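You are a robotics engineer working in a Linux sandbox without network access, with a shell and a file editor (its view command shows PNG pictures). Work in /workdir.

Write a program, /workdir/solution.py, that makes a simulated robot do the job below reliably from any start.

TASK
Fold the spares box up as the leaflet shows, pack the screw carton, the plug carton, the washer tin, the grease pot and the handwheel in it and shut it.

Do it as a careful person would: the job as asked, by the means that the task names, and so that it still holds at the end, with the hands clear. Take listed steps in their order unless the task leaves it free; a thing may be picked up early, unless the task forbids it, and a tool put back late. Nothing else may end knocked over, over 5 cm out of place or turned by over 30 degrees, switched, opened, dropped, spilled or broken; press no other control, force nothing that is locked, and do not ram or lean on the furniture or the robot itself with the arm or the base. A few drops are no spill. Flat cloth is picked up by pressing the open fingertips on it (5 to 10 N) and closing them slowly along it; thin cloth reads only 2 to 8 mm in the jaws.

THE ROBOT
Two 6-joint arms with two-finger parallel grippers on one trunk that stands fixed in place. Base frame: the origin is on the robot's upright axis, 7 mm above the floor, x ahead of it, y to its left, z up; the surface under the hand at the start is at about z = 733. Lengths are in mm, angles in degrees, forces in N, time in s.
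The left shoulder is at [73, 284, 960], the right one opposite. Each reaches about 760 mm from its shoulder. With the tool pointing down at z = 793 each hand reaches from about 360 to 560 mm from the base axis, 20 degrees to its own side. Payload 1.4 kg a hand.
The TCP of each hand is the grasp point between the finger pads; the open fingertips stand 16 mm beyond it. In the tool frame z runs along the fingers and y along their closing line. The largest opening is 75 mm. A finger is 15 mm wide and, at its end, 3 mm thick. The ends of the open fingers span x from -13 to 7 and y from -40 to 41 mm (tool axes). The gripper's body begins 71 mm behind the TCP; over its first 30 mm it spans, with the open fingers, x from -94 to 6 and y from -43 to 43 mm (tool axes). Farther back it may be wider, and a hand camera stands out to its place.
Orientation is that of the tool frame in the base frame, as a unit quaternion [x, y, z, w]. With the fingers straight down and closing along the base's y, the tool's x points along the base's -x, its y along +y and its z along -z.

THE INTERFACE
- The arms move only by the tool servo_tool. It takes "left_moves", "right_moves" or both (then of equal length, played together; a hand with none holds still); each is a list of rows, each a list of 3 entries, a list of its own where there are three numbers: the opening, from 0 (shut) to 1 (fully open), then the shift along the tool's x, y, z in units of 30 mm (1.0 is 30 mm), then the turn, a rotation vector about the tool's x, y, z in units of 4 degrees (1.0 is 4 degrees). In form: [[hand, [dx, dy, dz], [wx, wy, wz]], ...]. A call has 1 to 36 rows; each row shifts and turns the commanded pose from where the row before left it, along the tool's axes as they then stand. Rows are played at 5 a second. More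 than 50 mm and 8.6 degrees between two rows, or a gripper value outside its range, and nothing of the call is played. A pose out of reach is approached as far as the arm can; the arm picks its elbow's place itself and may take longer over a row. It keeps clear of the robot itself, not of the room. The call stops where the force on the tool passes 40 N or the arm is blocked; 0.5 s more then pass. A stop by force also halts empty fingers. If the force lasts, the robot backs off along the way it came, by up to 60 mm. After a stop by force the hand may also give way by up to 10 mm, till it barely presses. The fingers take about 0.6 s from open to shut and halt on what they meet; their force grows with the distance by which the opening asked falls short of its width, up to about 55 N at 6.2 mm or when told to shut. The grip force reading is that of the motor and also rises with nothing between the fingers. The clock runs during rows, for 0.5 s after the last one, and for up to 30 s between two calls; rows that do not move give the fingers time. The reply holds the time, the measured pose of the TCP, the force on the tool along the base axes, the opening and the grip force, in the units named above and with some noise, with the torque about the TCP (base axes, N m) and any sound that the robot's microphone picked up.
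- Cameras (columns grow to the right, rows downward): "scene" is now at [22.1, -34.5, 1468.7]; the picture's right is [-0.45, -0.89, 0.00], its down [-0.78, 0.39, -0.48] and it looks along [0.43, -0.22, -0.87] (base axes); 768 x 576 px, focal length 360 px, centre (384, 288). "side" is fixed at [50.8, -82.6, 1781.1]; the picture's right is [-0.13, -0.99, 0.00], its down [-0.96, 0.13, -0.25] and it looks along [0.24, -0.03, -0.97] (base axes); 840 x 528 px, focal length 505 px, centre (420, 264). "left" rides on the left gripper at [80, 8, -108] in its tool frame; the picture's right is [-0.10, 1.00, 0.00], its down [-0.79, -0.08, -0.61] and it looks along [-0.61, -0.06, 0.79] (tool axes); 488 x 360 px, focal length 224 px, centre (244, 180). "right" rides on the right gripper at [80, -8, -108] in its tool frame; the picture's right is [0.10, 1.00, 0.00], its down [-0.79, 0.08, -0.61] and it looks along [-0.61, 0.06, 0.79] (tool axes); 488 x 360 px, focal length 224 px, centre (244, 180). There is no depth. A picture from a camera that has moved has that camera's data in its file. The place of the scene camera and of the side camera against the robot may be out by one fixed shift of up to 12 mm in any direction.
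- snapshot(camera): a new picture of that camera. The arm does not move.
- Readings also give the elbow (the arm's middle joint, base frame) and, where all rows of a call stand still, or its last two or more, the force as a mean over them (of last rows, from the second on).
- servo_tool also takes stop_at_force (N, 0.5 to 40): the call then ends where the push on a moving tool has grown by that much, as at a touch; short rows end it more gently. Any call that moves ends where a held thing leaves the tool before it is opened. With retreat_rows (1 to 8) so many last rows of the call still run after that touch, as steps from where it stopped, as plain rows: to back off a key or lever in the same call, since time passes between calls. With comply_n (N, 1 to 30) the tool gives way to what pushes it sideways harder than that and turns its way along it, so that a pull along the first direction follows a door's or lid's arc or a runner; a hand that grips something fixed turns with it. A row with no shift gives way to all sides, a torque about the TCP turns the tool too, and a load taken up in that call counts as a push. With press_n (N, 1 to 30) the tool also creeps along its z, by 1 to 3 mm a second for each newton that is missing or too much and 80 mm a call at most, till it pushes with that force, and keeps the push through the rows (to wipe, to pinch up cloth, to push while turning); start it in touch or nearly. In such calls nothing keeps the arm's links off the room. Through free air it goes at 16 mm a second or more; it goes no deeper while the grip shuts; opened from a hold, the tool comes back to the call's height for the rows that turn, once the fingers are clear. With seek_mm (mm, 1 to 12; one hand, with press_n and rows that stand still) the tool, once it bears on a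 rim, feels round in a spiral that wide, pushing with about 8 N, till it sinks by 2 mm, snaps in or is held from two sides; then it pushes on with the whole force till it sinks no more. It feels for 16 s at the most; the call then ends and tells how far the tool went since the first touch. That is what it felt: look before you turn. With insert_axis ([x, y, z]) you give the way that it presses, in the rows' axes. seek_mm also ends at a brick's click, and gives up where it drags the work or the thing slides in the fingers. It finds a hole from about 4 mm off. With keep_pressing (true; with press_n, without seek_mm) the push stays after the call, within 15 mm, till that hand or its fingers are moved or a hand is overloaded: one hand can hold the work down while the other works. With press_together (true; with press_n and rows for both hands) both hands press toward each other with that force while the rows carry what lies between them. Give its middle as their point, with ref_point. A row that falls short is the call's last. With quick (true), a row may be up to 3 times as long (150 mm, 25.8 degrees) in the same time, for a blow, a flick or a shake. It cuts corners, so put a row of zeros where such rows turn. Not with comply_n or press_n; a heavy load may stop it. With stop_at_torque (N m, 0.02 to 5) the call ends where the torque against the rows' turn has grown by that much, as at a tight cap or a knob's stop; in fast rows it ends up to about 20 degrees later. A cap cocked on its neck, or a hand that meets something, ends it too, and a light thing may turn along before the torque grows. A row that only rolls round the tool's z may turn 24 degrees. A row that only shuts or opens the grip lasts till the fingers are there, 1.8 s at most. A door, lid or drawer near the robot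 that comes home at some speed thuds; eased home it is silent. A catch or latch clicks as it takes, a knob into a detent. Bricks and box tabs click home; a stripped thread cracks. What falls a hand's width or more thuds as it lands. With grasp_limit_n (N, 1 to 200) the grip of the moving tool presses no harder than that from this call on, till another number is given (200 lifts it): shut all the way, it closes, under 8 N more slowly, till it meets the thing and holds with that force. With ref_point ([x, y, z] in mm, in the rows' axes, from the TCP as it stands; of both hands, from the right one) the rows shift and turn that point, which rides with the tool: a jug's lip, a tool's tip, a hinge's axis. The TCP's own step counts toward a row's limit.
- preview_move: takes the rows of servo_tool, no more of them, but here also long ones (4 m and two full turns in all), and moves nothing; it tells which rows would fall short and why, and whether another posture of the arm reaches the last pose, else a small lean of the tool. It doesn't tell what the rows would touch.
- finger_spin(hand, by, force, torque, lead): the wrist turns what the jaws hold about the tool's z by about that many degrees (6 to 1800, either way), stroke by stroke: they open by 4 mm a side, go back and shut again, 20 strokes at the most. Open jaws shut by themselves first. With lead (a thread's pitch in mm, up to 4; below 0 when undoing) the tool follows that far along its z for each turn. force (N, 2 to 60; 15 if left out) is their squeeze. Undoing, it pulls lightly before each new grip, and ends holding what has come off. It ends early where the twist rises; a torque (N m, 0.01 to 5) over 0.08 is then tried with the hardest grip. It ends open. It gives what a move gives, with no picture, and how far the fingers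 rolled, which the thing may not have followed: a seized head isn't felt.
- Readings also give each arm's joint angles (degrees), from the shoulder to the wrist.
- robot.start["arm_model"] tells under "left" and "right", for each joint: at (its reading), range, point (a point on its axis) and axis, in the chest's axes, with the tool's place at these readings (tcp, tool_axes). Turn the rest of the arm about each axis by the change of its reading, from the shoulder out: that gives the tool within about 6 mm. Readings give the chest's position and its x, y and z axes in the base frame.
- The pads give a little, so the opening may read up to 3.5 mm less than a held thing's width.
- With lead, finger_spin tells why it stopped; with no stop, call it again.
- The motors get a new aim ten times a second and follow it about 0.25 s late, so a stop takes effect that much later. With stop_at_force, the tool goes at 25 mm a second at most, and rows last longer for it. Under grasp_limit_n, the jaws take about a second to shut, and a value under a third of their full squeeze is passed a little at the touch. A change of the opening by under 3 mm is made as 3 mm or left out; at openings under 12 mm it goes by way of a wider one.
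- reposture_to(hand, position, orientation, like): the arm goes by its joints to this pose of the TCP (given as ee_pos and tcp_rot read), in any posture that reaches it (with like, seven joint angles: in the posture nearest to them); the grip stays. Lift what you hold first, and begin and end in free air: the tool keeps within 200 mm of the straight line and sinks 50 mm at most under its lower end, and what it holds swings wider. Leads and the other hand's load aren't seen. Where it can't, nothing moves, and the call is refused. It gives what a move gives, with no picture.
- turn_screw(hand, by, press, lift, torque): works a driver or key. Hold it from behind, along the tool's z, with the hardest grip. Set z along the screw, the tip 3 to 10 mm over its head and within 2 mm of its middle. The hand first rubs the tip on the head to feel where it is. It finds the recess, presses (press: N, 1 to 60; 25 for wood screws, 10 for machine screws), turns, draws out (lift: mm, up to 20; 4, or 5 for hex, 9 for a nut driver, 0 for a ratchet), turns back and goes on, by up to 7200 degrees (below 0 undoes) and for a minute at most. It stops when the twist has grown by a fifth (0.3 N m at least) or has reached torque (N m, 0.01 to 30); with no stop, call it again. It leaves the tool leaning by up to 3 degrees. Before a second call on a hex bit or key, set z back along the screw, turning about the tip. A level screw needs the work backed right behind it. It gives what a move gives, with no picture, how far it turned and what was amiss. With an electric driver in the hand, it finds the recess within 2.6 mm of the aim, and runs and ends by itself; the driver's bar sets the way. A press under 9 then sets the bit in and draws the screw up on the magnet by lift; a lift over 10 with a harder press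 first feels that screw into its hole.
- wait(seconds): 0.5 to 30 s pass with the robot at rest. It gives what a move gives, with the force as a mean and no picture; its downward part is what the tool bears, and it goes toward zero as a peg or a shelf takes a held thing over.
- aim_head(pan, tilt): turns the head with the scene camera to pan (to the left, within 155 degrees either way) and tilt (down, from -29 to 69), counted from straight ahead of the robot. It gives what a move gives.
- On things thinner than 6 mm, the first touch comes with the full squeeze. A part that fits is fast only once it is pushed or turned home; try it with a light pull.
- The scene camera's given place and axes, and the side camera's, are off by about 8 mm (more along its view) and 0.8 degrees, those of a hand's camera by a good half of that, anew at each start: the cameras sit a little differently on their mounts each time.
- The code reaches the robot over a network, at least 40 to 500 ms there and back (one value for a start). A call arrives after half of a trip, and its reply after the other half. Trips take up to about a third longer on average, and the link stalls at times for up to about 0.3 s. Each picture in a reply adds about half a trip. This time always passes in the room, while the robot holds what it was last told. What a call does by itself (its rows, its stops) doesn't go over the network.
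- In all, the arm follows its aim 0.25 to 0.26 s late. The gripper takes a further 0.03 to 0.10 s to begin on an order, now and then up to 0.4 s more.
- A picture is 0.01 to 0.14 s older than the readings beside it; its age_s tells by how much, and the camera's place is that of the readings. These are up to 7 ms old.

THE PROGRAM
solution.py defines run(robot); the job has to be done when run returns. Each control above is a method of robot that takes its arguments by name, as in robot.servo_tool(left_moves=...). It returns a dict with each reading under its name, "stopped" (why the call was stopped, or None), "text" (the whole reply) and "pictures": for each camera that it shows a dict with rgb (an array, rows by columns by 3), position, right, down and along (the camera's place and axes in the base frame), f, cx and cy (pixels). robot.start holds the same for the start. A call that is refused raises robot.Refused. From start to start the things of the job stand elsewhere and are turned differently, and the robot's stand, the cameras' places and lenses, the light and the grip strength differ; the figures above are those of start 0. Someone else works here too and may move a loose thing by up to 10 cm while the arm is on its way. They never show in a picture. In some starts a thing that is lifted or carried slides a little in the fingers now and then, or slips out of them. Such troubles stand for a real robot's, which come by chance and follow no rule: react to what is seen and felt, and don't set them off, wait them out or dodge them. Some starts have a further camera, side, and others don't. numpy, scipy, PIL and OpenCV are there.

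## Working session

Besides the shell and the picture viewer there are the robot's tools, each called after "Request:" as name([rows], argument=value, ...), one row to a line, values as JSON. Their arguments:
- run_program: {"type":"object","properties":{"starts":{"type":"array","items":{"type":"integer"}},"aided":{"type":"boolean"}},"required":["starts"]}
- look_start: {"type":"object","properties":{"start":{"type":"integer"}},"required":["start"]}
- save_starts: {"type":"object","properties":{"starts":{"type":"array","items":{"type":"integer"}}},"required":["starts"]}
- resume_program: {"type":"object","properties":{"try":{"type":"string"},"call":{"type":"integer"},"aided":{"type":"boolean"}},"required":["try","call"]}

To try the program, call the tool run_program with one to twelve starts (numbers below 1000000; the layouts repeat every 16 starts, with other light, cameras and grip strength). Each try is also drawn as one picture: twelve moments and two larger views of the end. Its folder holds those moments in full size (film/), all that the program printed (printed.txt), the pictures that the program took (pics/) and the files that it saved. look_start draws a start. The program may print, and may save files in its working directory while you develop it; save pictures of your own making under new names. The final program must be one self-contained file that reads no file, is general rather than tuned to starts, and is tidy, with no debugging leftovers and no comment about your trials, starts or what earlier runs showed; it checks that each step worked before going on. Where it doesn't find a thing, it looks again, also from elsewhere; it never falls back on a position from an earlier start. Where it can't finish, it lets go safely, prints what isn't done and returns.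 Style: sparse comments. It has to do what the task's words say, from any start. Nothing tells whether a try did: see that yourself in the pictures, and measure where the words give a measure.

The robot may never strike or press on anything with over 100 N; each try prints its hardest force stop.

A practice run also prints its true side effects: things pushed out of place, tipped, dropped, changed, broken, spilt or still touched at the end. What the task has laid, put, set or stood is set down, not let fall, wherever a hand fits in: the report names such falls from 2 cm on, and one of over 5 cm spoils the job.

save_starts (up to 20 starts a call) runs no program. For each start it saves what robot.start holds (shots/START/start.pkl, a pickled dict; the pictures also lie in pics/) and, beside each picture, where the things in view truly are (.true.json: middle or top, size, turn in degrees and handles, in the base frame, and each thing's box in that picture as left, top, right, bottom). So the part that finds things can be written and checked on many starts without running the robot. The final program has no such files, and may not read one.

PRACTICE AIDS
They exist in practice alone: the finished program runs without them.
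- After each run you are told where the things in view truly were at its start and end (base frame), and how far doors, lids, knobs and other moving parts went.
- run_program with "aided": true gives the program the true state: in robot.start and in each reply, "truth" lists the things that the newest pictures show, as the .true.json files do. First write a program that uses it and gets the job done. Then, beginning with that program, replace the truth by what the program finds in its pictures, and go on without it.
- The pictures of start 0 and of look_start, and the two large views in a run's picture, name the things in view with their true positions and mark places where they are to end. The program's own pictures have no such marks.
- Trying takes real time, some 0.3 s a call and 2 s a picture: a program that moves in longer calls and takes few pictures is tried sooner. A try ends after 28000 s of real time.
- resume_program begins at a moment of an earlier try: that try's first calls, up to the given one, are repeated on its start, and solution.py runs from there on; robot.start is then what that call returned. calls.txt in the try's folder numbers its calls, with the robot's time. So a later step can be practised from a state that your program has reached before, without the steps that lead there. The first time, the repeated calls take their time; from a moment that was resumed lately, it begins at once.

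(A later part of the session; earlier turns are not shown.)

View /workdir/runs/161_start86/film.png

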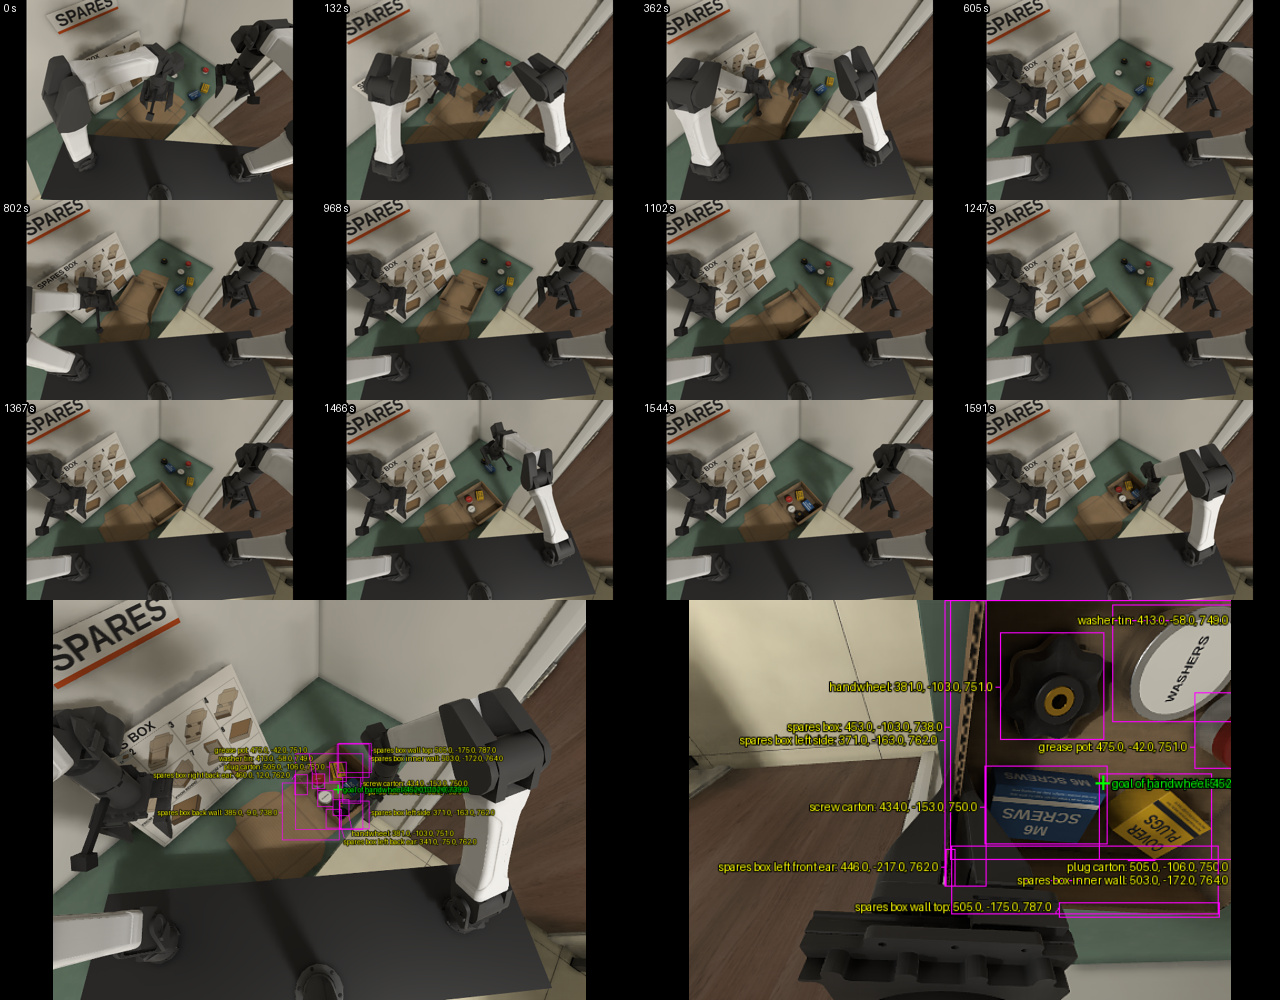

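```bash
cd /workdir/src; cat c_rig.py
```

```text
# ---------------------------------------------------------------- moving the arms

LAG = np.array([0.28, 0.68, 0.5, 0.45, 0.45, 0.43])
BACKLASH = np.array([0.15, 0.03, 0.02, 0.02, 0.06, 0.05])
STIFFNESS = np.array([80, 80, 80, 10, 10, 10]) * 1e3
FLEX = np.array([0.4, 0.45, 0.05])
HOME = np.array([0.0, -8.0, 118.0, 70.0, 90.0, 0.0])
PARKS = np.array([(pan, *bent, 90.0, 0.0) for bent in (HOME[1:4], (-30, 115, 80)) for pan in (-45, -25, -65, -85, -5)])
# The robot keeps the other arm farther from an elbow than its true shape calls for.
RADII = arm_balls("left", HOME[None], 0)[1] + np.r_[np.zeros(44), 14, 14, 42, np.zeros(4)]
BULK = [22, 24, 28, 30, 31, 32, 35, 36, 37, 38]


class Step:
    """A waypoint: the tool's point `at` comes to p, turned as R, and pushes there with the force `push`."""

    def __init__(self, p, R, width, at=TIP, push=0 * Z, speed=60.0, hold=0):
        self.p, self.R, self.width, self.at, self.push, self.speed, self.hold = p, R, width, at, push, speed, hold

    def but(self, **changes):
        return Step(**{**vars(self), **changes})

    def shifted(self, shift, **changes):
        return self.but(p=self.p + shift, **changes)


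class Option:
    """One way for a hand to do something, given by its key steps.

    It makes the first `alone` of them before the other hand comes, and presses no nearer than `inland` to the bench's edge."""

    def __init__(self, hand, steps, cost=0.0, way=None, alone=0, inland=15):
        self.hand, self.steps, self.cost, self.way, self.alone, self.inland = hand, steps, cost, way, alone, inland
        self.columns = [np.array([getattr(step, key) for step in steps]) for key in ("p", "R", "width", "at", "push")]
        self.merit, self.balls = -np.inf, None


class Build:
    """How an arm differs from its drawing: in its joints' zeros and play, at its shoulder and at its tool."""

    def __init__(self, hand, errors):
        zeros, play, shift, tilt, self.tool = np.split(errors, (6, 12, 15, 17))
        shoulder = np.array([60.0, 300.0 * SIDE[hand], 960.0])
        self.hand, self.offsets, self.tilt = hand, zeros + play, turned([*tilt, 0])
        self.shift = shift + shoulder - self.tilt @ shoulder

    def angles(self, q):
        return q + self.offsets + sag(self.hand, q + self.offsets)

    def pose(self, q):
        p, R = frames(self.hand, self.angles(q))[2:]
        return (p + R @ self.tool) @ self.tilt.T + self.shift, self.tilt @ R

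    def joints(self, p, R, **limit):
        R = self.tilt.T @ R
        q = ik(self.hand, (p - self.shift) @ self.tilt - R @ self.tool, R, **limit)
        return q - self.offsets - sag(self.hand, q)

    def balls(self, q, width):
        centres, radii = arm_balls(self.hand, self.angles(q), width, self.tool)
        return centres @ self.tilt.T + self.shift, radii


class Arm:
    """One arm: its readings and what it has been told."""

    def __init__(self, name, reply):
        self.name = name
        self.build, self.doubt = Build(name, np.zeros(20)), 30.0
        self.read(reply)
        self.width, self.astray = self.opening, False
        self.rebase(self.q)

    def read(self, reply):
        self.q = ik(self.name, np.array(reply[self.name + "_ee_pos"]), Rot.from_quat(reply[self.name + "_tcp_rot"]).as_matrix())
        self.opening = reply[self.name + "_opening"]

    def rebase(self, told):
        self.aim, self.told = self.q, told
        self.push, self.lead = np.zeros(3), np.zeros(6)

    def posture(self):
        return self.q - BACKLASH * self.lead / LAG

    def pose(self, q=None, at=0 * Z):
        p, R = self.build.pose(self.posture() if q is None else q)
        return p + R @ at, R

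    def reached(self, step):
        """Where a step's point truly is: under a push the hand also bends in a way that isn't read."""
        p, R = self.pose(at=step.at)
        return p - R @ (FLEX * (step.push @ R))

    def postures(self, steps):
        return np.reshape([self.build.joints(step.p - step.R @ step.at, step.R) for step in steps], (-1, 6))

    def strain(self, q, at, push):
        """How far the soft joints must be told beyond q to push with this force."""
        points, axes, p, R = frames(self.name, q + self.build.offsets)
        levers = np.cross(axes, (p + np.einsum("...ij,...j", R, at))[..., None, :] - points)
        return np.degrees(np.einsum("...ij,...j", levers, push) / STIFFNESS)

    def rows(self, steps):
        """The joint angles to be told, the opening and the push, for each fifth of a second."""
        rows = []
        for step in steps:
            p0, R0 = self.pose(self.aim, step.at)
            turn = Rot.from_matrix(R0.T @ step.R).as_rotvec(degrees=True)
            n = 1 + int(max(np.linalg.norm(step.p - p0) * 5 / step.speed, np.linalg.norm(turn) / 5,
                            np.abs(self.postures([step]) - self.aim).max() / 5, np.linalg.norm(step.push - self.push) / 4))
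            t = np.arange(1, n + 1) / n
            R = R0 @ turned(np.outer(t, turn))
            aims = self.build.joints(p0 + np.outer(t, step.p - p0) - R @ step.at, R, straightest=Q_LOW[2] + 3)
            rows += self.follow(aims, step.width, step.at, self.push + np.outer(t, step.push - self.push))
            rows += rows[-1:] * step.hold
        return rows

    def follow(self, aims, width, at=TIP, pushes=0 * Z):
        rows, pushes = [], np.broadcast_to(pushes, (len(aims), 3))
        for aim, push, strain in zip(aims, pushes, self.strain(aims, at, pushes)):
            self.lead = np.clip(self.lead + 2.0 * (aim - self.aim), -LAG, LAG)
            self.aim, self.push, self.width = aim, push, width
            rows.append((np.clip(aim + self.lead + strain, Q_LOW, Q_HIGH), width, push))
        return rows


class Rig:
    """Both arms and what stands round them."""

    def __init__(self, robot):
        self.robot = robot
        self.arms = {hand: Arm(hand, robot.start) for hand in HANDS}
        self.box, self.bench, self.walls, self.spares = None, [], [], {}
        self.hold, self.heard, self.mishaps, self.eyes = None, "", [], Eyes(self)

    def loose(self):
        return {name: spare for name, spare in self.spares.items() if not spare.packed}

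    def relocate(self, box):
        """What is packed goes with the box."""
        for spare in self.spares.values():
            spare.foot, spare.yaw = spare.place(self.box, box)
        self.box = box

    def play(self, rows, **options):
        moves, tolds = {hand: [] for hand in rows}, []
        for k in range(max(map(len, rows.values()))):
            row = [own[min(k, len(own) - 1)] for own in rows.values()]
            for parts in range(1, 40):
                line = np.linspace([self.arms[hand].told for hand in rows], [told for told, _, _ in row], parts + 1)
                _, _, p, R = map(np.array, zip(*map(frames, rows, line.swapaxes(0, 1))))
                shifts = np.einsum("hnji,hnj->hni", R[:, :-1], np.diff(p, axis=1)) / 30
                turns = np.array([Rot.from_matrix(each[:-1].transpose(0, 2, 1) @ each[1:]).as_rotvec(degrees=True) for each in R]) / 4
                if np.linalg.norm(shifts, axis=2).max() < 1.5 and np.linalg.norm(turns, axis=2).max() < 2.1:
                    break
            tolds += list(line[1:])
            for hand, (told, width, _), *own in zip(rows, row, shifts.tolist(), turns.tolist()):
                moves[hand] += [[float(np.clip(width / OPEN, 0, 1)), shift, turn] for shift, turn in zip(*own)]
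                self.arms[hand].told = told
        for k in range(0, len(tolds), 36):
            reply = self.robot.servo_tool(**{hand + "_moves": own[k:k + 36] for hand, own in moves.items()}, **options)
            self.heard += reply["text"]
            for arm in self.arms.values():
                arm.read(reply)
            stopped, short = reply["stopped"], re.findall(r"out of reach.*?row (\d+)", reply["text"])
            if stopped or short:
                # The next rows count from where a stop has left the hand, or from the row that fell short.
                for arm, told in zip(map(self.arms.get, rows), tolds[k + min(map(int, short), default=0) - 1]):
                    arm.rebase(arm.q if stopped else told)
                    arm.astray = True
                if stopped and "left the tool" in stopped:
                    return self.play({hand: own[-1:] * 3 for hand, own in rows.items()}, **options)
                log([reply[key] for key in reply if "out of reach" in key])
                raise Failed("an arm has met something" if stopped else "an arm fell short")

    def move(self, hand, steps, grip=None):
        """A hand that holds the box down meanwhile leans against this one's push."""
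        rows = {hand: self.arms[hand].rows(steps)}
        if self.hold and steps:
            holder, step, pushes = self.arms[self.hold.hand], self.hold.steps[-1], np.array([push for _, _, push in rows[hand]])
            pushes = step.push - pushes * (1, 1, 0) * np.interp(pushes[:, 2:], (-14, -5), (0, 0.6))
            rows[holder.name] = holder.follow(np.tile(holder.aim, (len(pushes), 1)), step.width, step.at, pushes)
        self.play(rows, **({"grasp_limit_n": grip} if grip else {}))

    def guide(self, hand, steps, near, most, stuck=np.inf):
        """Makes the steps one by one, pushing harder while the hand lags, unless it is stuck so far above one."""
        more = np.zeros(3)
        for step in steps:
            for _ in range(4):
                told = step.but(push=step.push + more)
                self.move(hand, [told])
                off = step.p - self.arms[hand].reached(told)
                more = np.clip(more + off * (0.1, 0.1, 0.35), np.negative(most), most)
                if np.linalg.norm(off * np.sign(most)) < near:
                    break
            log_step(self, hand, told, off)
            if -off[2] > stuck:
                raise Failed("something is in the fingers' way")

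    def things(self, box, without=()):
        """The bench and what is on it, as blocks."""
        return (self.bench * ("bench" not in without) + (box.blocks(without) if box else [])
                + [spare.block(*spare.place(self.box, box)) for name, spare in self.spares.items() if name not in without])

    def berth(self, balls):
        return block_gaps(balls[:, 1], RADII, self.things(self.box) + self.walls[2:]).min(1)

    def room(self, hand, aims, told, widths, touching=(), box=None):
        """The room that is left in each posture beyond what is needed, and its balls, as told and as they truly lie.

        The fingers' ends may touch the things that are named."""
        arm, box = self.arms[hand], box or self.box
        true, radii = arm.build.balls(aims, widths)
        balls = arm_balls(hand, told, np.max(widths))[0]
        room = 4 * (np.minimum(np.minimum(aims, told) - Q_LOW, Q_HIGH - np.maximum(aims, told)).min(1) - 2)
        every, others = self.things(box), self.walls + self.things(box, touching)
        for centres, part, blocks, needed, weight in (
                (balls, slice(-11), TRUNK, 6, 1), (true, slice(PADS * ("walls" in touching), None), self.walls, 12 + arm.doubt, 1),
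                (true, slice(PADS, -4), every, 5 + arm.doubt, 1.5), (true, slice(PADS), others, 1 + arm.doubt, 3)):
            live = room > -25
            gaps = block_gaps(centres[live, part], radii[part], blocks)
            room[live] = np.minimum(room[live], weight * (gaps.min(1) - needed))
        return room, np.stack([balls, true], 1)

    def inland(self, points):
        """How far points lie from the bench's near edge."""
        middle, axes, half = self.bench[0]
        return (points - middle) @ axes[:, 0] + half[0]

    def apart(self, hand, balls):
        """The room to spare between postures of one arm and the other arm as it stands."""
        other = self.arms[OTHER[hand]]
        told, true = arm_balls(other.name, other.told[None], other.width)[0], other.build.balls(other.q[None], other.width)[0]
        return arm_gaps(balls, np.stack([told, true], 1)[None])[:, 0]

    def rate(self, options, touching=(), box=None):
        """Those of the options, each of as many steps, that can be carried out: the best first.

        If the box that is given lies elsewhere than the true one, they are moved along with it."""
        rated, box = [], box or self.box
        turn = box.axes @ self.box.axes.T
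        for hand, arm in self.arms.items():
            own = [option for option in options if option.hand == hand]
            if not own:
                continue
            p, R, width, at, push = map(np.array, zip(*(option.columns for option in own)))
            p, R, push = self.box.carried(p, box), turn @ R, push @ turn.T
            aims = arm.build.joints(p - np.einsum("...ij,...j", R, at), R)
            reached = ((aims > Q_LOW) & (aims < Q_HIGH)).all((1, 2)) & (np.ptp(aims, axis=1).max(1) < 130)
            kept = np.flatnonzero(reached & ((self.inland(p) > own[0].inland) | (push[..., 2] > -4)).all(1))
            if not len(kept):
                continue
            aims, width, at, push = aims[kept], width[kept], at[kept], push[kept]
            told = aims + arm.strain(aims, at, push)
            room, balls = self.room(hand, aims.reshape(-1, 6), told.reshape(-1, 6), width.ravel(), touching, box)
            merits = merit(room.reshape(width.shape).min(1))
            for name, posture in self.mishaps:
                merits -= 8 * (name == hand) * np.exp(-np.linalg.norm(aims - posture, axis=2).min(1) / 20)
            for k, value, own_balls in zip(kept, merits, balls.reshape(width.shape + balls.shape[1:])):
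                if value > -np.inf:
                    own[k].merit, own[k].balls = value - own[k].cost, own_balls[own[k].alone:]
                    rated.append(own[k])
        return sorted(rated, key=lambda option: -option.merit)

    def pair(self, works, holds):
        """The best of the rated options for a hand that works and one that holds against it, and their merit."""
        best, top = (None, None), -np.inf
        for hand in HANDS:
            own = [option for option in holds if option.hand != hand][:600]
            if not own:
                continue
            merits, spots, balls = map(np.array, zip(*((hold.merit, hold.steps[1].p, hold.balls[1:3]) for hold in own)))
            for work in [option for option in works if option.hand == hand][:30]:
                hardest = max(work.steps, key=lambda step: np.hypot(*step.push[:2]))
                totals = work.merit + merits - (np.cross(spots - hardest.p, hardest.push)[:, 2] / 150) ** 2
                left = np.flatnonzero(totals > top)
                bounds = totals[left] + merit(arm_gaps(work.balls, balls[left], BULK).min(0))
                for bound, k in sorted(zip(bounds, left), reverse=True):
                    if bound <= top:
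                        break
                    total = totals[k] + merit(arm_gaps(work.balls, balls[k:k + 1]).min())
                    if total > top:
                        best, top = (work, own[k]), total
        return *best, top

    def route(self, hand, goal, width, berth):
        """Joint angles along a free way to the goal that gives the things such a berth, or None."""
        arm = self.arms[hand]

        def room(aims):
            left, balls = self.room(hand, aims, aims, max(width, arm.opening))
            return np.c_[np.minimum(left - 8, self.apart(hand, balls)), (self.berth(balls) - berth) / 3]

        def line(a, b):
            far = np.linalg.norm(arm.pose(a)[0] - arm.pose(b)[0])
            return np.linspace(a, b, 2 + int(max(np.abs(b - a).max() / 3.5, far / 14)))[1:]

        ends = np.array([arm.aim, goal])
        p, R = arm.pose(ends)
        rng = np.random.default_rng(0)
        nodes = [ends, HOME[None]] + [arm.build.joints(p + Z * up, R) for up in (30, 70, 130)]
        nodes += [arm.build.joints(p + rng.normal((0, 0, 60), 50), R) for _ in range(15)]
        nodes += [rng.dirichlet((1, 1, 0.5), 60) @ np.vstack([ends, HOME]) + rng.normal(0, 14, (60, 6))]
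        nodes = np.vstack(nodes)
        free = room(nodes)
        keep = np.r_[True, True, free[2:].min(1) > 0]
        nodes, slack = nodes[keep], np.minimum(free[keep] - 2, 0)
        cost = np.linalg.norm((nodes[:, None] - nodes) * (1, 1, 1, 0.6, 0.6, 0.3), axis=2) + 8
        checked = set()
        for _ in range(250):
            before = dijkstra(cost, indices=1, return_predecessors=True)[1]
            if before[0] < 0:
                break
            way = [0]
            while way[-1] != 1:
                way.append(before[way[-1]])
            for a, b in zip(way, way[1:]):
                aims = line(nodes[a], nodes[b])
                k = np.arange(1, len(aims) + 1)[:, None]
                if (a, b) not in checked and (room(aims) < np.minimum(np.minimum(slack[a] + k, slack[b] + len(k) - k), 0)).any():
                    cost[a, b] = cost[b, a] = 0
                    break
                checked.add((a, b))
            else:
                return np.vstack([line(nodes[a], nodes[b])[::-2][::-1] for a, b in zip(way, way[1:])])
        return None

    def go(self, hand, goal, width):
        for berth in (35, 18, -50):
            aims = self.route(hand, goal, width, berth)
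            if aims is not None:
                break
            log('berth', berth)
        else:
            raise Failed(f"there is no free way for the {hand} arm")
        arm = self.arms[hand]
        self.play({hand: arm.follow(aims, width)})
        if arm.astray or (np.abs(arm.q - arm.told) > 3).any():
            log('DRIFT', hand, (arm.q - arm.told).round(1))
            p, R = frames(hand, arm.told)[2:]
            with suppress(self.robot.Refused):
                arm.read(self.robot.reposture_to(hand=hand, position=list(p), orientation=list(Rot.from_matrix(R).as_quat())))
                arm.astray = False

    def travel(self, hand, step):
        self.go(hand, self.arms[hand].postures([step])[0], step.width)

    def park(self, *hands, clear_of=None):
        for hand in hands:
            room, balls = self.room(hand, PARKS, PARKS, OPEN)
            if clear_of is not None:
                room = np.minimum(room, arm_gaps(balls, clear_of[None])[:, 0] / 3)
            for aim in PARKS[np.argsort(-np.minimum(room, 20), kind="stable")[:3]]:
                with suppress(Failed):
                    if np.abs(self.arms[hand].aim - aim).max() > 2:
                        self.go(hand, aim, self.arms[hand].width)
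                    break

    def make_way(self, hand, steps):
        """Parks the other arm clear of these steps."""
        aims = self.arms[hand].postures(steps)
        self.park(OTHER[hand], clear_of=self.room(hand, aims, aims, OPEN)[1])

    def let_go(self):
        """Eases the hands off whatever they touch, the one that holds last, and takes them away."""
        hands = sorted(HANDS, key=lambda hand: bool(self.hold) and hand == self.hold.hand)
        self.hold = None
        for arm in map(self.arms.get, hands):
            with suppress(Failed, self.robot.Refused):
                if self.room(arm.name, arm.q[None], arm.q[None], arm.opening)[0][0] < 10:
                    here = Step(*arm.pose(at=TIP), min(arm.opening + 18, OPEN), speed=40)
                    self.move(arm.name, [here.but(width=arm.width), here.but(hold=4)])
                    ways = [here.shifted(50 * unit(Z * up - here.R[:, 2])) for up in (0, 1, 4)]
                    aims = arm.postures(ways)
                    self.move(arm.name, [ways[self.room(arm.name, aims, aims, here.width)[0].argmax()]])
                self.park(arm.name)


def arm_gaps(a, b, part=slice(None)):
    """The room between each posture a of one arm and each series of postures b of the other.

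    It is the least of that as they are told, as they lie, and if the first slips to where it is told."""
    flat = b.reshape(-1, *b.shape[2:])
    gaps = [ball_gaps(a[:, i, part], flat[:, k, part], RADII[part]) - needed for i, k, needed in ((0, 0, 14), (1, 1, 12), (0, 1, 8))]
    return np.reshape(gaps, (3, len(a), *b.shape[:2])).min((0, 3))


def merit(room):
    return np.where(room > -2, -25 * np.exp(-room / 14), -np.inf)
```

```bash
cd /workdir/src; cat e_plan.py; cat a_kin.py
```

```text
# ---------------------------------------------------------------- setting the box where the hands can work on it

ALL_CARD = ("bench", *PANELS)


class Hinge:
    """A crease, and steps for an open hand that reaches across it. A positive roll turns it the way the card folds.

    The way is the hand's place along the crease, which way round it is and how it leans along the crease."""

    def __init__(self, box, name, way=(0, 1, 0)):
        self.origin, self.axes = box.crease(name)
        self.along, self.flip, self.pitch = way

    def out(self, angle):
        return self.axes @ rot(Y, -angle)[:, 0]

    def point(self, angle, radius):
        return self.origin + self.axes[:, 1] * self.along + self.out(angle) * radius - self.out(angle + 90) * CARD / 2

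    def polar(self, p):
        x, _, z = (p - self.origin) @ self.axes
        radius = np.hypot(x, z)
        return wrap(np.degrees(np.arctan2(z, x) + CARD / 2 / radius) - 90) + 90, radius

    def step(self, p, roll, width, finger=1, depth=0.0, **more):
        """The pad of the outer (1) or the inner (-1) finger at p, so far from its end."""
        R = self.axes @ rot(Y, -roll) @ rot(X, self.pitch) @ leaning(90 * self.flip)
        up = R.T @ self.out(roll + 90)
        across = finger * np.sign(R[:, 1] @ self.out(roll)) * width / 2
        return Step(p, R, width, TIP + (-5 * np.clip(10 * up[0], -1, 1), across, 0) + depth * up, **more)


def each_way(steps, alongs, pitches=range(-30, 31, 10), **more):
    """Options for both hands, from a function that gives the key steps for a way of reaching across a crease."""
    ways = {way: steps(way) for way in product(alongs, (1, -1), pitches)}
    return [Option(hand, own, abs(way[0]) / 40 + (way[2] / 11) ** 2, way, **more) for way, own in ways.items() for hand in HANDS]


def lowest(R):
    """The point of the shut fingertips that touches a level surface first."""
    return TIP - np.clip(10 * R[2], -1, 1) * (5, 2, 0)


def pinch(box, name, way, angle=None, radius=22):
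    """The fingers shut on a standing panel."""
    hinge, angle = Hinge(box, name, way), angle or box.angles[name]
    return hinge.step(hinge.point(angle, radius) + hinge.out(angle + 90) * CARD / 2, angle - 90, 0, speed=35)


def presses(box, spots, force, against=0 * Z):
    """The ways to hold the card down with shut fingers, and what they may touch."""
    options, attitudes = [], [(0, 0), *product(range(0, 360, 45), (17, 34))]
    for yaw, (toward, lean) in product(range(0, 360, 45), attitudes):
        R = leaning(yaw, toward, lean)
        for spot in spots:
            down = Step(box.at(*spot, CARD), R, 0, lowest(R), speed=30)
            steps = [down.shifted(-70 * R[:, 2]), down, down.but(push=against - force * Z), down.but(push=-force * Z)]
            options += [Option(hand, steps, lean / 8) for hand in HANDS]
    return options, ["bench"] + [name for name in PANELS if box.pose(name)[1][2, 2] > 0.98]


def clamps(box):
    """The ways to hold the box by one of its standing sides."""
    def steps(name, way):
        shut = pinch(box, name, way)
        return [shut.shifted(55 * Z, width=30), shut.but(width=30, hold=3), shut, shut.but(hold=6), shut]

    return [option for name in SIDES if box.angles[name] > 70
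            for option in each_way(partial(steps, name), (-50, 0, 50), range(-30, 31, 15))], ALL_CARD


def drags(box):
    """The ways to set the open fingertips on the base."""
    options = []
    for x, y, yaw, pitch in product((-40, 20), (-40, 40), range(0, 360, 30), (-20, 0, 20)):
        down = Step(box.at(x, y, CARD), box.axes @ leaning(yaw) @ rot(Y, pitch), OPEN, TIP - 5 * np.sign(pitch) * X, speed=30)
        options += [Option(hand, [down.shifted(70 * Z), down, down, down.but(push=-9 * Z)], abs(pitch) / 5) for hand in HANDS]
    return options, ("bench", "base")


def approach(rig, hand, steps):
    if not rig.hold:
        rig.make_way(hand, steps)
    rig.travel(hand, steps[0])
    if rig.eyes.track([hand]) > 9:
        raise Failed("the box has moved")


@contextmanager
def holding(rig, hold):
    approach(rig, hold.hand, hold.steps)
    rig.move(hold.hand, [hold.steps[1], *hold.steps[3:]], 30)
    rig.hold = hold
    yield
    rig.hold = None
    rig.move(hold.hand, hold.steps[1::-1])


@contextmanager
def working(rig, ways, sweeps=()):
    """Gets one hand to hold the box and the other to where its work begins; gives that hand and its way."""
    work, hold = arrange(rig, ways, sweeps)
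    with holding(rig, hold):
        approach(rig, work.hand, work.steps)
        yield work.hand, work.way
        rig.make_way(hold.hand, hold.steps)


def between(box, goal, share):
    return box.moved(box.centre + share * (goal.centre - box.centre), box.yaw + share * (goal.yaw - box.yaw))


def haul(rig, goal):
    """The best grip for sliding the box toward a goal, and how far that gets it. Only a grip on a side can turn it."""
    box, shifted = rig.box, goal.moved(goal.centre, rig.box.yaw)
    grips = [(*clamps(box), goal)]
    if len(rig.loose()) == len(rig.spares) and box.distance(shifted) > 12:
        grips.append((*drags(box), shifted))
    for share, (options, touching, end) in product((1, 0.75, 0.5, 0.3), grips):
        merits = dict.fromkeys(options, 0)
        for part in (0, 0.5, 1):
            merits = {option: merits[option] + option.merit for option in rig.rate(merits, touching, between(box, end, part * share))}
        if merits:
            return max(merits, key=merits.get), between(box, end, share)
    return None, box


def slide(rig, goal):
    for _ in range(5):
        box, (grip, stop) = rig.box, haul(rig, goal)
        if not grip:
            return
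        turn, held = stop.axes @ box.axes.T, grip.steps[-1]
        *off, there = (step.but(p=box.carried(step.p, stop), R=turn @ step.R) for step in (*grip.steps[:2], held))
        push = held.push + (0.5 - 0.45 * held.push[2]) * unit(there.p - held.p)
        steps = [*grip.steps, held.but(push=push), there.but(push=push, hold=1), there, *off[::-1]]
        approach(rig, grip.hand, steps)
        rig.move(grip.hand, steps[1:], 25)
        rig.relocate(stop)
        rig.park(grip.hand)
        rig.eyes.track(shift=15, turn=8)
        log('slid', grip.hand[0], round(rig.box.distance(stop)), round(rig.box.distance(goal)))
        if rig.box.distance(goal) < 14 or rig.box.distance(box) < 5:
            return


def clearance(box, poses, walls):
    """How far the box stays from the walls and the robot in each pose, given as x, y, z and yaw."""
    points = poses[:, None, :3] + (rim(box)[0][::3] - box.centre) @ box.axes @ rot(Z, -poses[:, 3])
    return np.minimum(block_gaps(points, 0, walls + TRUNK), np.hypot(points[..., 0], points[..., 1]) - COLUMN).min(1)


def roomy(rig, poses, sweeps, gap):
    """The poses in which the box can go through these sets of angles."""
    for angles in sweeps:
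        poses = poses[clearance(rig.box.folded(angles), poses, rig.walls) > gap]
    return poses


def places(rig, sweeps, turn):
    """The poses on the bench in which the box has room, turned by so much at the most."""
    box = rig.box
    turns, pitch = (range(-turn, turn + 1, 10), 20) if max(map(box.angles.get, SIDES)) > 70 else ([0], 10)
    goals = np.array([(x, y, box.centre[2], box.yaw + by) for x, y, by in product(range(240, 600, pitch), range(-340, 220, pitch), turns)])
    goals = goals[(rig.inland(goals[:, :3]) > 80) & (rig.inland(goals[:, :3] + 110 * rot(Z, goals[:, 3])[..., 1]) > 25)]
    return roomy(rig, goals, [{}, *sweeps], 12)


def in_line(rig, box, goals):
    """Those of the poses to which the box can be slid in a straight line."""
    here = np.r_[box.centre, box.yaw]
    least = min(clearance(box, here[None], rig.walls)[0] - 1, 10)
    for share in np.linspace(0.1, 1, 10):
        goals = goals[clearance(box, here + share * (goals - here), rig.walls) > least]
    return goals


def effort(rig, box, goals):
    """What it costs to slide the box to each of these poses, with all that is in the way."""
    here = np.r_[box.centre, box.yaw]
    # A lid that hangs over the bench's edge sags, and catches on it on the way back.
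    blocked = 3.0 * (rig.inland(goals[:, :3] + 228 * rot(Z, goals[:, 3])[..., 1]) < 5) * (box.angles["lid"] < 5)
    for spare in rig.loose().values():
        gaps = leeway(box, np.linspace(here, goals, 11)[1:], spare.foot).min(0)
        blocked += (gaps < spare.radius + 8) * (1 + 4 * spare.tries)
    return np.linalg.norm((goals - here) * (1, 1, 0, 2.5), axis=1) / 30 + 24 * blocked ** 0.7


def leeway(box, poses, points):
    """How far points of the bench are from the box in these poses."""
    local = np.einsum("...i,...ij", points - poses[..., :3], rot(Z, poses[..., 3]))
    return block_gaps(local, 0, box.moved(0 * Z, 0).blocks())


def best_place(rig, goals, worth):
    """Tries the goals, each time the one that may be the best for all that is known."""
    points, bounds, found = goals * (1, 1, 0, 2.5), np.zeros(len(goals)), [(-np.inf, 0)]
    fares = effort(rig, rig.box, goals)
    while len(found) <= min(len(goals), np.interp(max(found)[0], (-160, -90, -45, -25), (600, 150, 40, 10))):
        k = np.argmax(bounds - fares)
        found.append((worth(rig.box.moved(goals[k, :3], goals[k, 3])) - fares[k], k))
        bounds = np.minimum(bounds, found[-1][0] + fares[k] + 1.5 * np.linalg.norm(points - points[k], axis=1))
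        bounds[k] = -np.inf
    value, k = max(found)
    return (rig.box.moved(goals[k, :3], goals[k, 3]), value) if len(goals) and value + fares[k] > -100 else (None, -np.inf)


def next_place(rig, sweeps, worth):
    """Where to slide the box, and what that promises. If no good place lies in a straight line, it is a stop on the way to one."""
    box = rig.box
    stops = in_line(rig, box, places(rig, (), 50))
    goal, promise = best_place(rig, roomy(rig, stops, sweeps, 12), worth)
    if goal or not len(stops):
        return goal, promise
    goal, promise = best_place(rig, places(rig, sweeps, 110), worth)
    if goal:
        linked = in_line(rig, goal, stops)
        stops = linked if len(linked) else stops
        stop = stops[np.argmin(effort(rig, box, stops) + 2 * effort(rig, goal, stops))]
        goal = box.moved(stop[:3], stop[3])
    return goal, promise


def crowding(rig, box):
    """When the spares are to be packed, the fingers need room between them and the box."""
    lacks = [(1 + spare.tries) * max(40 - block_gaps(spare.foot[None], spare.radius, box.blocks())[0], 0) for spare in rig.loose().values()]
    return sum(lacks) / 2 * (box.angles["front wall"] > 80)


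def stranding(rig, box):
    """A lid that fails to shut pushes the box on and stays half up. There should then still be a grip to slide it back by."""
    if swing(box) < 24:
        return 0
    grips, ajar = clamps(rig.box), swung(box, 100)
    return 20 * sum(not rig.rate(*grips, ajar.moved(box.at(0, -30, 0), box.yaw + turn)) for turn in (-10, 10))


def best_ways(rig, box, works, holds=None):
    """The best options for working and for holding, were the box to lie like this one, and their merit."""
    def rated(options, touching=ALL_CARD, angles=()):
        return rig.rate(options, touching, box.folded(dict(angles)))

    works = rated(*works)
    if not works:
        return None, None, -150
    work, hold, value = rig.pair(works, rated(*holds)) if holds else (works[0], None, 2 * works[0].merit)
    return work, hold, max(value, works[0].merit - 100) - crowding(rig, box) - stranding(rig, box)


def arrange(rig, ways, sweeps=()):
    """Slides the box, if need be, to where one of the ways can be carried out with room to spare, and returns the best."""
    enough = -45
    for _ in range(4):
        box, options = rig.box, ways(rig.box)
        free = len(roomy(rig, np.array([[*box.centre, box.yaw]]), sweeps, 2))
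        work, hold, value = best_ways(rig, box, *options) if free else (None, None, -np.inf)
        if value < enough or not work:
            rig.eyes.count(rig.loose())
            goal, promise = next_place(rig, sweeps, lambda there: best_ways(rig, there, *options)[2])
            log_place(value, goal, promise)
        if work and (value >= enough or value > promise - 5):
            log_plan(rig, work, hold, value)
            return work, hold
        if not goal:
            break
        clear_way(rig, goal)
        slide(rig, goal)
        enough = min(enough, promise - 15) if rig.box.distance(box) > 5 else -np.inf
    raise Failed("the hands cannot get at the box")
"""Folds the spares box, packs the five spares in it and shuts it. Lengths in mm, angles in degrees."""
import re
from contextlib import contextmanager, suppress
from copy import copy, deepcopy
from functools import cache, partial
from itertools import product

import cv2
import numpy as np
from scipy.ndimage import map_coordinates
from scipy.optimize import least_squares
from scipy.sparse.csgraph import dijkstra
from scipy.spatial.transform import Rotation as Rot


class Failed(Exception):
    """A step could not be done."""


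# ---------------------------------------------------------------- kinematics

HANDS = ("left", "right")
SIDE = {"left": 1.0, "right": -1.0}
OTHER = {"left": "right", "right": "left"}
X, Y, Z = np.eye(3)
DOWN = np.diag([-1.0, 1.0, -1.0])
TIP = 16.0 * Z
OPEN = 75.0
Q_LOW = np.array([-148.0, -88, 30, -88, 2, -118])
Q_HIGH = np.array([173.0, 118, 175, 88, 178, 118])


def unit(v):
    return v / np.maximum(np.linalg.norm(v, axis=-1, keepdims=True), 1e-9)


def rot(axis, deg):
    x, y, z = axis
    K, angle = np.array([[0, -z, y], [z, 0, -x], [-y, x, 0]]), np.radians(deg)[..., None, None]
    return np.eye(3) + np.sin(angle) * K + (1 - np.cos(angle)) * (K @ K)


def turned(vector):
    return Rot.from_rotvec(vector, degrees=True).as_matrix()


def heading(deg):
    return np.array([np.cos(np.radians(deg)), np.sin(np.radians(deg)), 0.0])


def wrap(deg, period=360.0):
    return (deg + period / 2) % period - period / 2


def leaning(yaw, toward=0.0, lean=0.0):
    """The tool down and turned by yaw, its fingers then swung toward a bearing."""
    return rot(heading(toward - 90), lean) @ rot(Z, yaw) @ DOWN


def ik(hand, p, R, straightest=-180.0):
    """Joint angles for poses of the TCP. Where the arm is too short, the elbow's is out of range, or is kept to a limit."""
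    s = SIDE[hand]
    w = p - 166.2 * R[..., 2] - 44.0 * R[..., 0] - (60.0, 300.0 * s, 960.0)
    pan = np.arctan2(w[..., 1], w[..., 0])
    L = rot(Z, -np.degrees(pan)) @ R
    swing = np.arcsin(np.clip(L[..., 1, 2], -1, 1))
    dip = np.pi / 2 - np.arctan2(L[..., 0, 2], -L[..., 2, 2])
    roll = np.arctan2(L[..., 1, 0], L[..., 1, 1])
    r = np.hypot(w[..., 0], w[..., 1]) - 20.0 - 74.0 * np.cos(dip)
    h = w[..., 2] + 74.0 * np.sin(dip)
    upper, fore, kink = 264.0, np.hypot(245.0, 60.0), np.arctan2(60.0, 245.0)
    stretch = (r * r + h * h - upper ** 2 - fore ** 2) / (2 * upper * fore)
    bend = np.maximum(np.arccos(np.clip(stretch, -1, 1)) - np.maximum(stretch - 1, 0), np.radians(straightest) - kink)
    q2 = np.arctan2(r, h) - np.arctan2(fore * np.sin(bend), upper + fore * np.cos(bend))
    q3 = bend + kink
    return np.degrees(np.stack([-s * pan, q2, q3, dip - q2 - q3 + np.pi / 2, np.pi / 2 + s * swing, -s * roll], -1))


def frames(hand, q):
    """Points on the six joint axes, the axes, and the pose of the TCP."""
    s = SIDE[hand]
    R = rot(Z, -s * q[..., 0])
    points = [0 * R[..., 0] + (60.0, 300.0 * s, 960.0)]
    axes = [-s * R[..., 2]] + [R[..., 1]] * 3
    for link, turn in (((20.0, 0, 0), q[..., 1]), ((0, 0, 264.0), q[..., 2] - 90), ((245.0, 0, 60.0), q[..., 3])):
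        points.append(points[-1] + R @ link)
        R = R @ rot(Y, turn)
    points += [points[-1] + 74.0 * R[..., 0]] * 2
    axes.append(s * R[..., 2])
    R = R @ rot(Z, s * (q[..., 4] - 90))
    axes.append(-s * R[..., 0])
    R = R @ rot(X, -s * q[..., 5]) @ np.array([[0, 0, 1.0], [0, 1, 0], [-1, 0, 0]])
    return np.stack(points, -2), np.stack(axes, -2), points[-1] + R @ (44.0, 0, 166.2), R


def sag(hand, q):
    """How far the links' weight bends the arm beyond its readings."""
    points, axes, p, R = frames(hand, q)
    centres = np.concatenate([(points[..., 1:4, :] + points[..., 2:5, :]) / 2, (p + R @ (-44, 0, -120))[..., None, :]], -2)
    levers = np.cross(centres[..., None, :, :] - points[..., None, :], axes[..., None, :])[..., 2]
    borne = np.arange(6)[:, None] < (2, 3, 4, 6)
    return (levers * borne) @ (1.4, 1.0, 0.45, 1.0) * np.array([0, 1, 1, 8, 8, 8]) / 1000


# Balls (x, y, z, radius) in the tool frame that cover a finger, and the gripper with its camera.
FINGER_BALLS = np.array([(1, 1.5, 11, 5), (0, 3, 0, 6), (-11, 3, 0, 6), (-2, 5, -16, 8), (-20, 5, -16, 8),
                         (-4, 8, -34, 10), (-30, 8, -34, 10), (-2, 14, -54, 12), (-34, 14, -62, 13),
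                         (-59, 9, -51, 14), (-85, 15, -62, 12)], float)
BODY_BALLS = np.array([(x, y, -83, 14 if y else 19) for x in (-10, -44, -79) for y in (-30, 0, 30)]
                      + [(-44, 0, -115, 32), (-43, 0, -160, 34), (10, 8, -116, 12), (46, 8, -118, 16), (85, 8, -121, 18)], float)
PADS = 14


def arm_balls(hand, q, width, shift=0 * Z):
    """Centres and radii of the balls that cover an arm in each posture; the first PADS are the fingers' ends."""
    points, axes, p, R = frames(hand, q)
    fingers = np.repeat(FINGER_BALLS, 2, 0)
    sign = np.resize([1.0, -1.0], len(fingers))
    fingers[:, 1] *= sign
    tool = np.vstack([fingers, BODY_BALLS * (1, SIDE[hand], 1, 1)])
    spread = np.r_[sign, np.zeros(len(BODY_BALLS))] * np.reshape(width, (-1, 1)) / 2
    centres = [p[:, None] + (tool[:, :3] + shift + spread[..., None] * Y) @ R.transpose(0, 2, 1)]
    links = [(points[:, 4] + SIDE[hand] * axes[:, 4] * d, 37) for d in (22, 70)]
    links += [(points[:, 3], 46), ((points[:, 3] + points[:, 4]) / 2 + SIDE[hand] * axes[:, 4] * 55, 30)]
    fore = points[:, 2] - points[:, 3]
    links += [(points[:, 3] + fore * t + np.cross(axes[:, 1], fore) * min(0.4 * t, 0.15), 36 + 10 * t) for t in np.linspace(0.15, 1, 7)]
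    links += [(points[:, 2] + (points[:, 1] - points[:, 2]) * t, 42) for t in (0.15, 0.3, 0.45, 0.6)]
    centres += [c[:, None] for c, _ in links]
    return np.concatenate(centres, 1), np.r_[tool[:, 3], [r for _, r in links]]


def block(origin, axes, low, high):
    low, high = np.minimum(low, high), np.maximum(low, high)
    return origin + axes @ (low + high) / 2, axes, (high - low) / 2


def block_gaps(centres, radii, blocks):
    """Each ball's gap to the nearest block, as far as it is under 80."""
    radii = np.broadcast_to(radii, centres.shape[:-1])
    gaps, heights = np.full(radii.shape, 80.0), centres[..., 2] - radii
    for middle, axes, half in blocks:
        near = heights - gaps < middle[2] + np.abs(axes[2]) @ half
        d = np.abs((centres[near] - middle) @ axes) - half
        out = np.maximum(d, 0)
        deep = np.maximum(np.maximum(d[:, 0], d[:, 1]), d[:, 2])
        gaps[near] = np.minimum(gaps[near], np.sqrt(np.einsum("ni,ni->n", out, out)) + np.minimum(deep, 0) - radii[near])
    return gaps


def ball_gaps(a, b, radii):
    """The gap between two arms for each pair of their postures."""
    u, v = a.reshape(-1, 3), b.reshape(-1, 3)
    d = np.sqrt(np.maximum((u * u).sum(1)[:, None] + (v * v).sum(1) - 2 * u @ v.T, 0))
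    return ((d.reshape(len(a), len(radii), len(b), len(radii)) - radii).min(3) - radii[:, None]).min(1)


COLUMN = 80.0
TRUNK = [block(0 * Z, np.eye(3), low, high) for low, high in (
    ((-65, -410, 792), (164, 410, 856)), ((-70, -45, 0), (45, 45, 1500)),
    ((-20, 225, 850), (125, 375, 1050)), ((-20, -225, 850), (125, -375, 1050)))]
```

```bash
cd /workdir/runs; for s in 80 81 82 83 84 85 86 87 88 89 91 92; do echo $s $(stat -c %y 161_start$s/pics | cut -c12-19) $(stat -c %y 161_start$s/film | cut -c12-19) $(stat -c %y 161_start$s/printed.txt | cut -c12-19); done; free -m; cat /sys/fs/cgroup/memory.max /sys/fs/cgroup/memory.peak /sys/fs/cgroup/memory.events 2>/dev/null; dmesg 2>/dev/null | tail; df -h /workdir; ps aux --sort=-rss | head -5
```

```text
80 07:26:00 07:26:39 07:26:09
81 07:23:40 07:24:17 07:23:49
82 07:22:48 07:23:27 07:23:01
83 07:19:05 07:19:44 07:19:16
84 07:22:08 07:22:44 07:22:16
85 07:20:15 07:20:54 07:20:28
86 07:08:38 07:11:23 06:45:17
87 07:27:14 07:27:53 07:27:21
88 07:30:54 07:31:39 07:31:02
89 07:26:40 07:27:17 07:26:48
91 07:24:30 07:25:03 07:24:38
92 07:20:31 07:21:08 07:20:44
               total        used        free      shared  buff/cache   available
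Mem:            3984         403        3499          13         348        3580
Swap:              0           0           0
Filesystem      Size  Used Avail Use% Mounted on
/dev/vda        252G   18G   64G  23% /
USER       PID %CPU %MEM    VSZ   RSS TTY      STAT START   TIME COMMAND
root         1  0.5  0.3  69320 15640 ?        S<Ll Jan03  11:31 /process_api --firecracker-init --addr 0.0.0.0:2024 --max-ws-buffer-size 32768 --block-local-connections --log-vsock-port 5002 --control-vsock-port 5001 --listen-vsock-port 2024 --tcp-readiness-only --auth-required
agent     4784  0.0  0.1   7112  4236 ?        R    07:33   0:00 ps aux --sort=-rss
agent      451  0.0  0.1   6644  4120 ?        Ss   Jan03   0:02 bash /dev/fd/3
```

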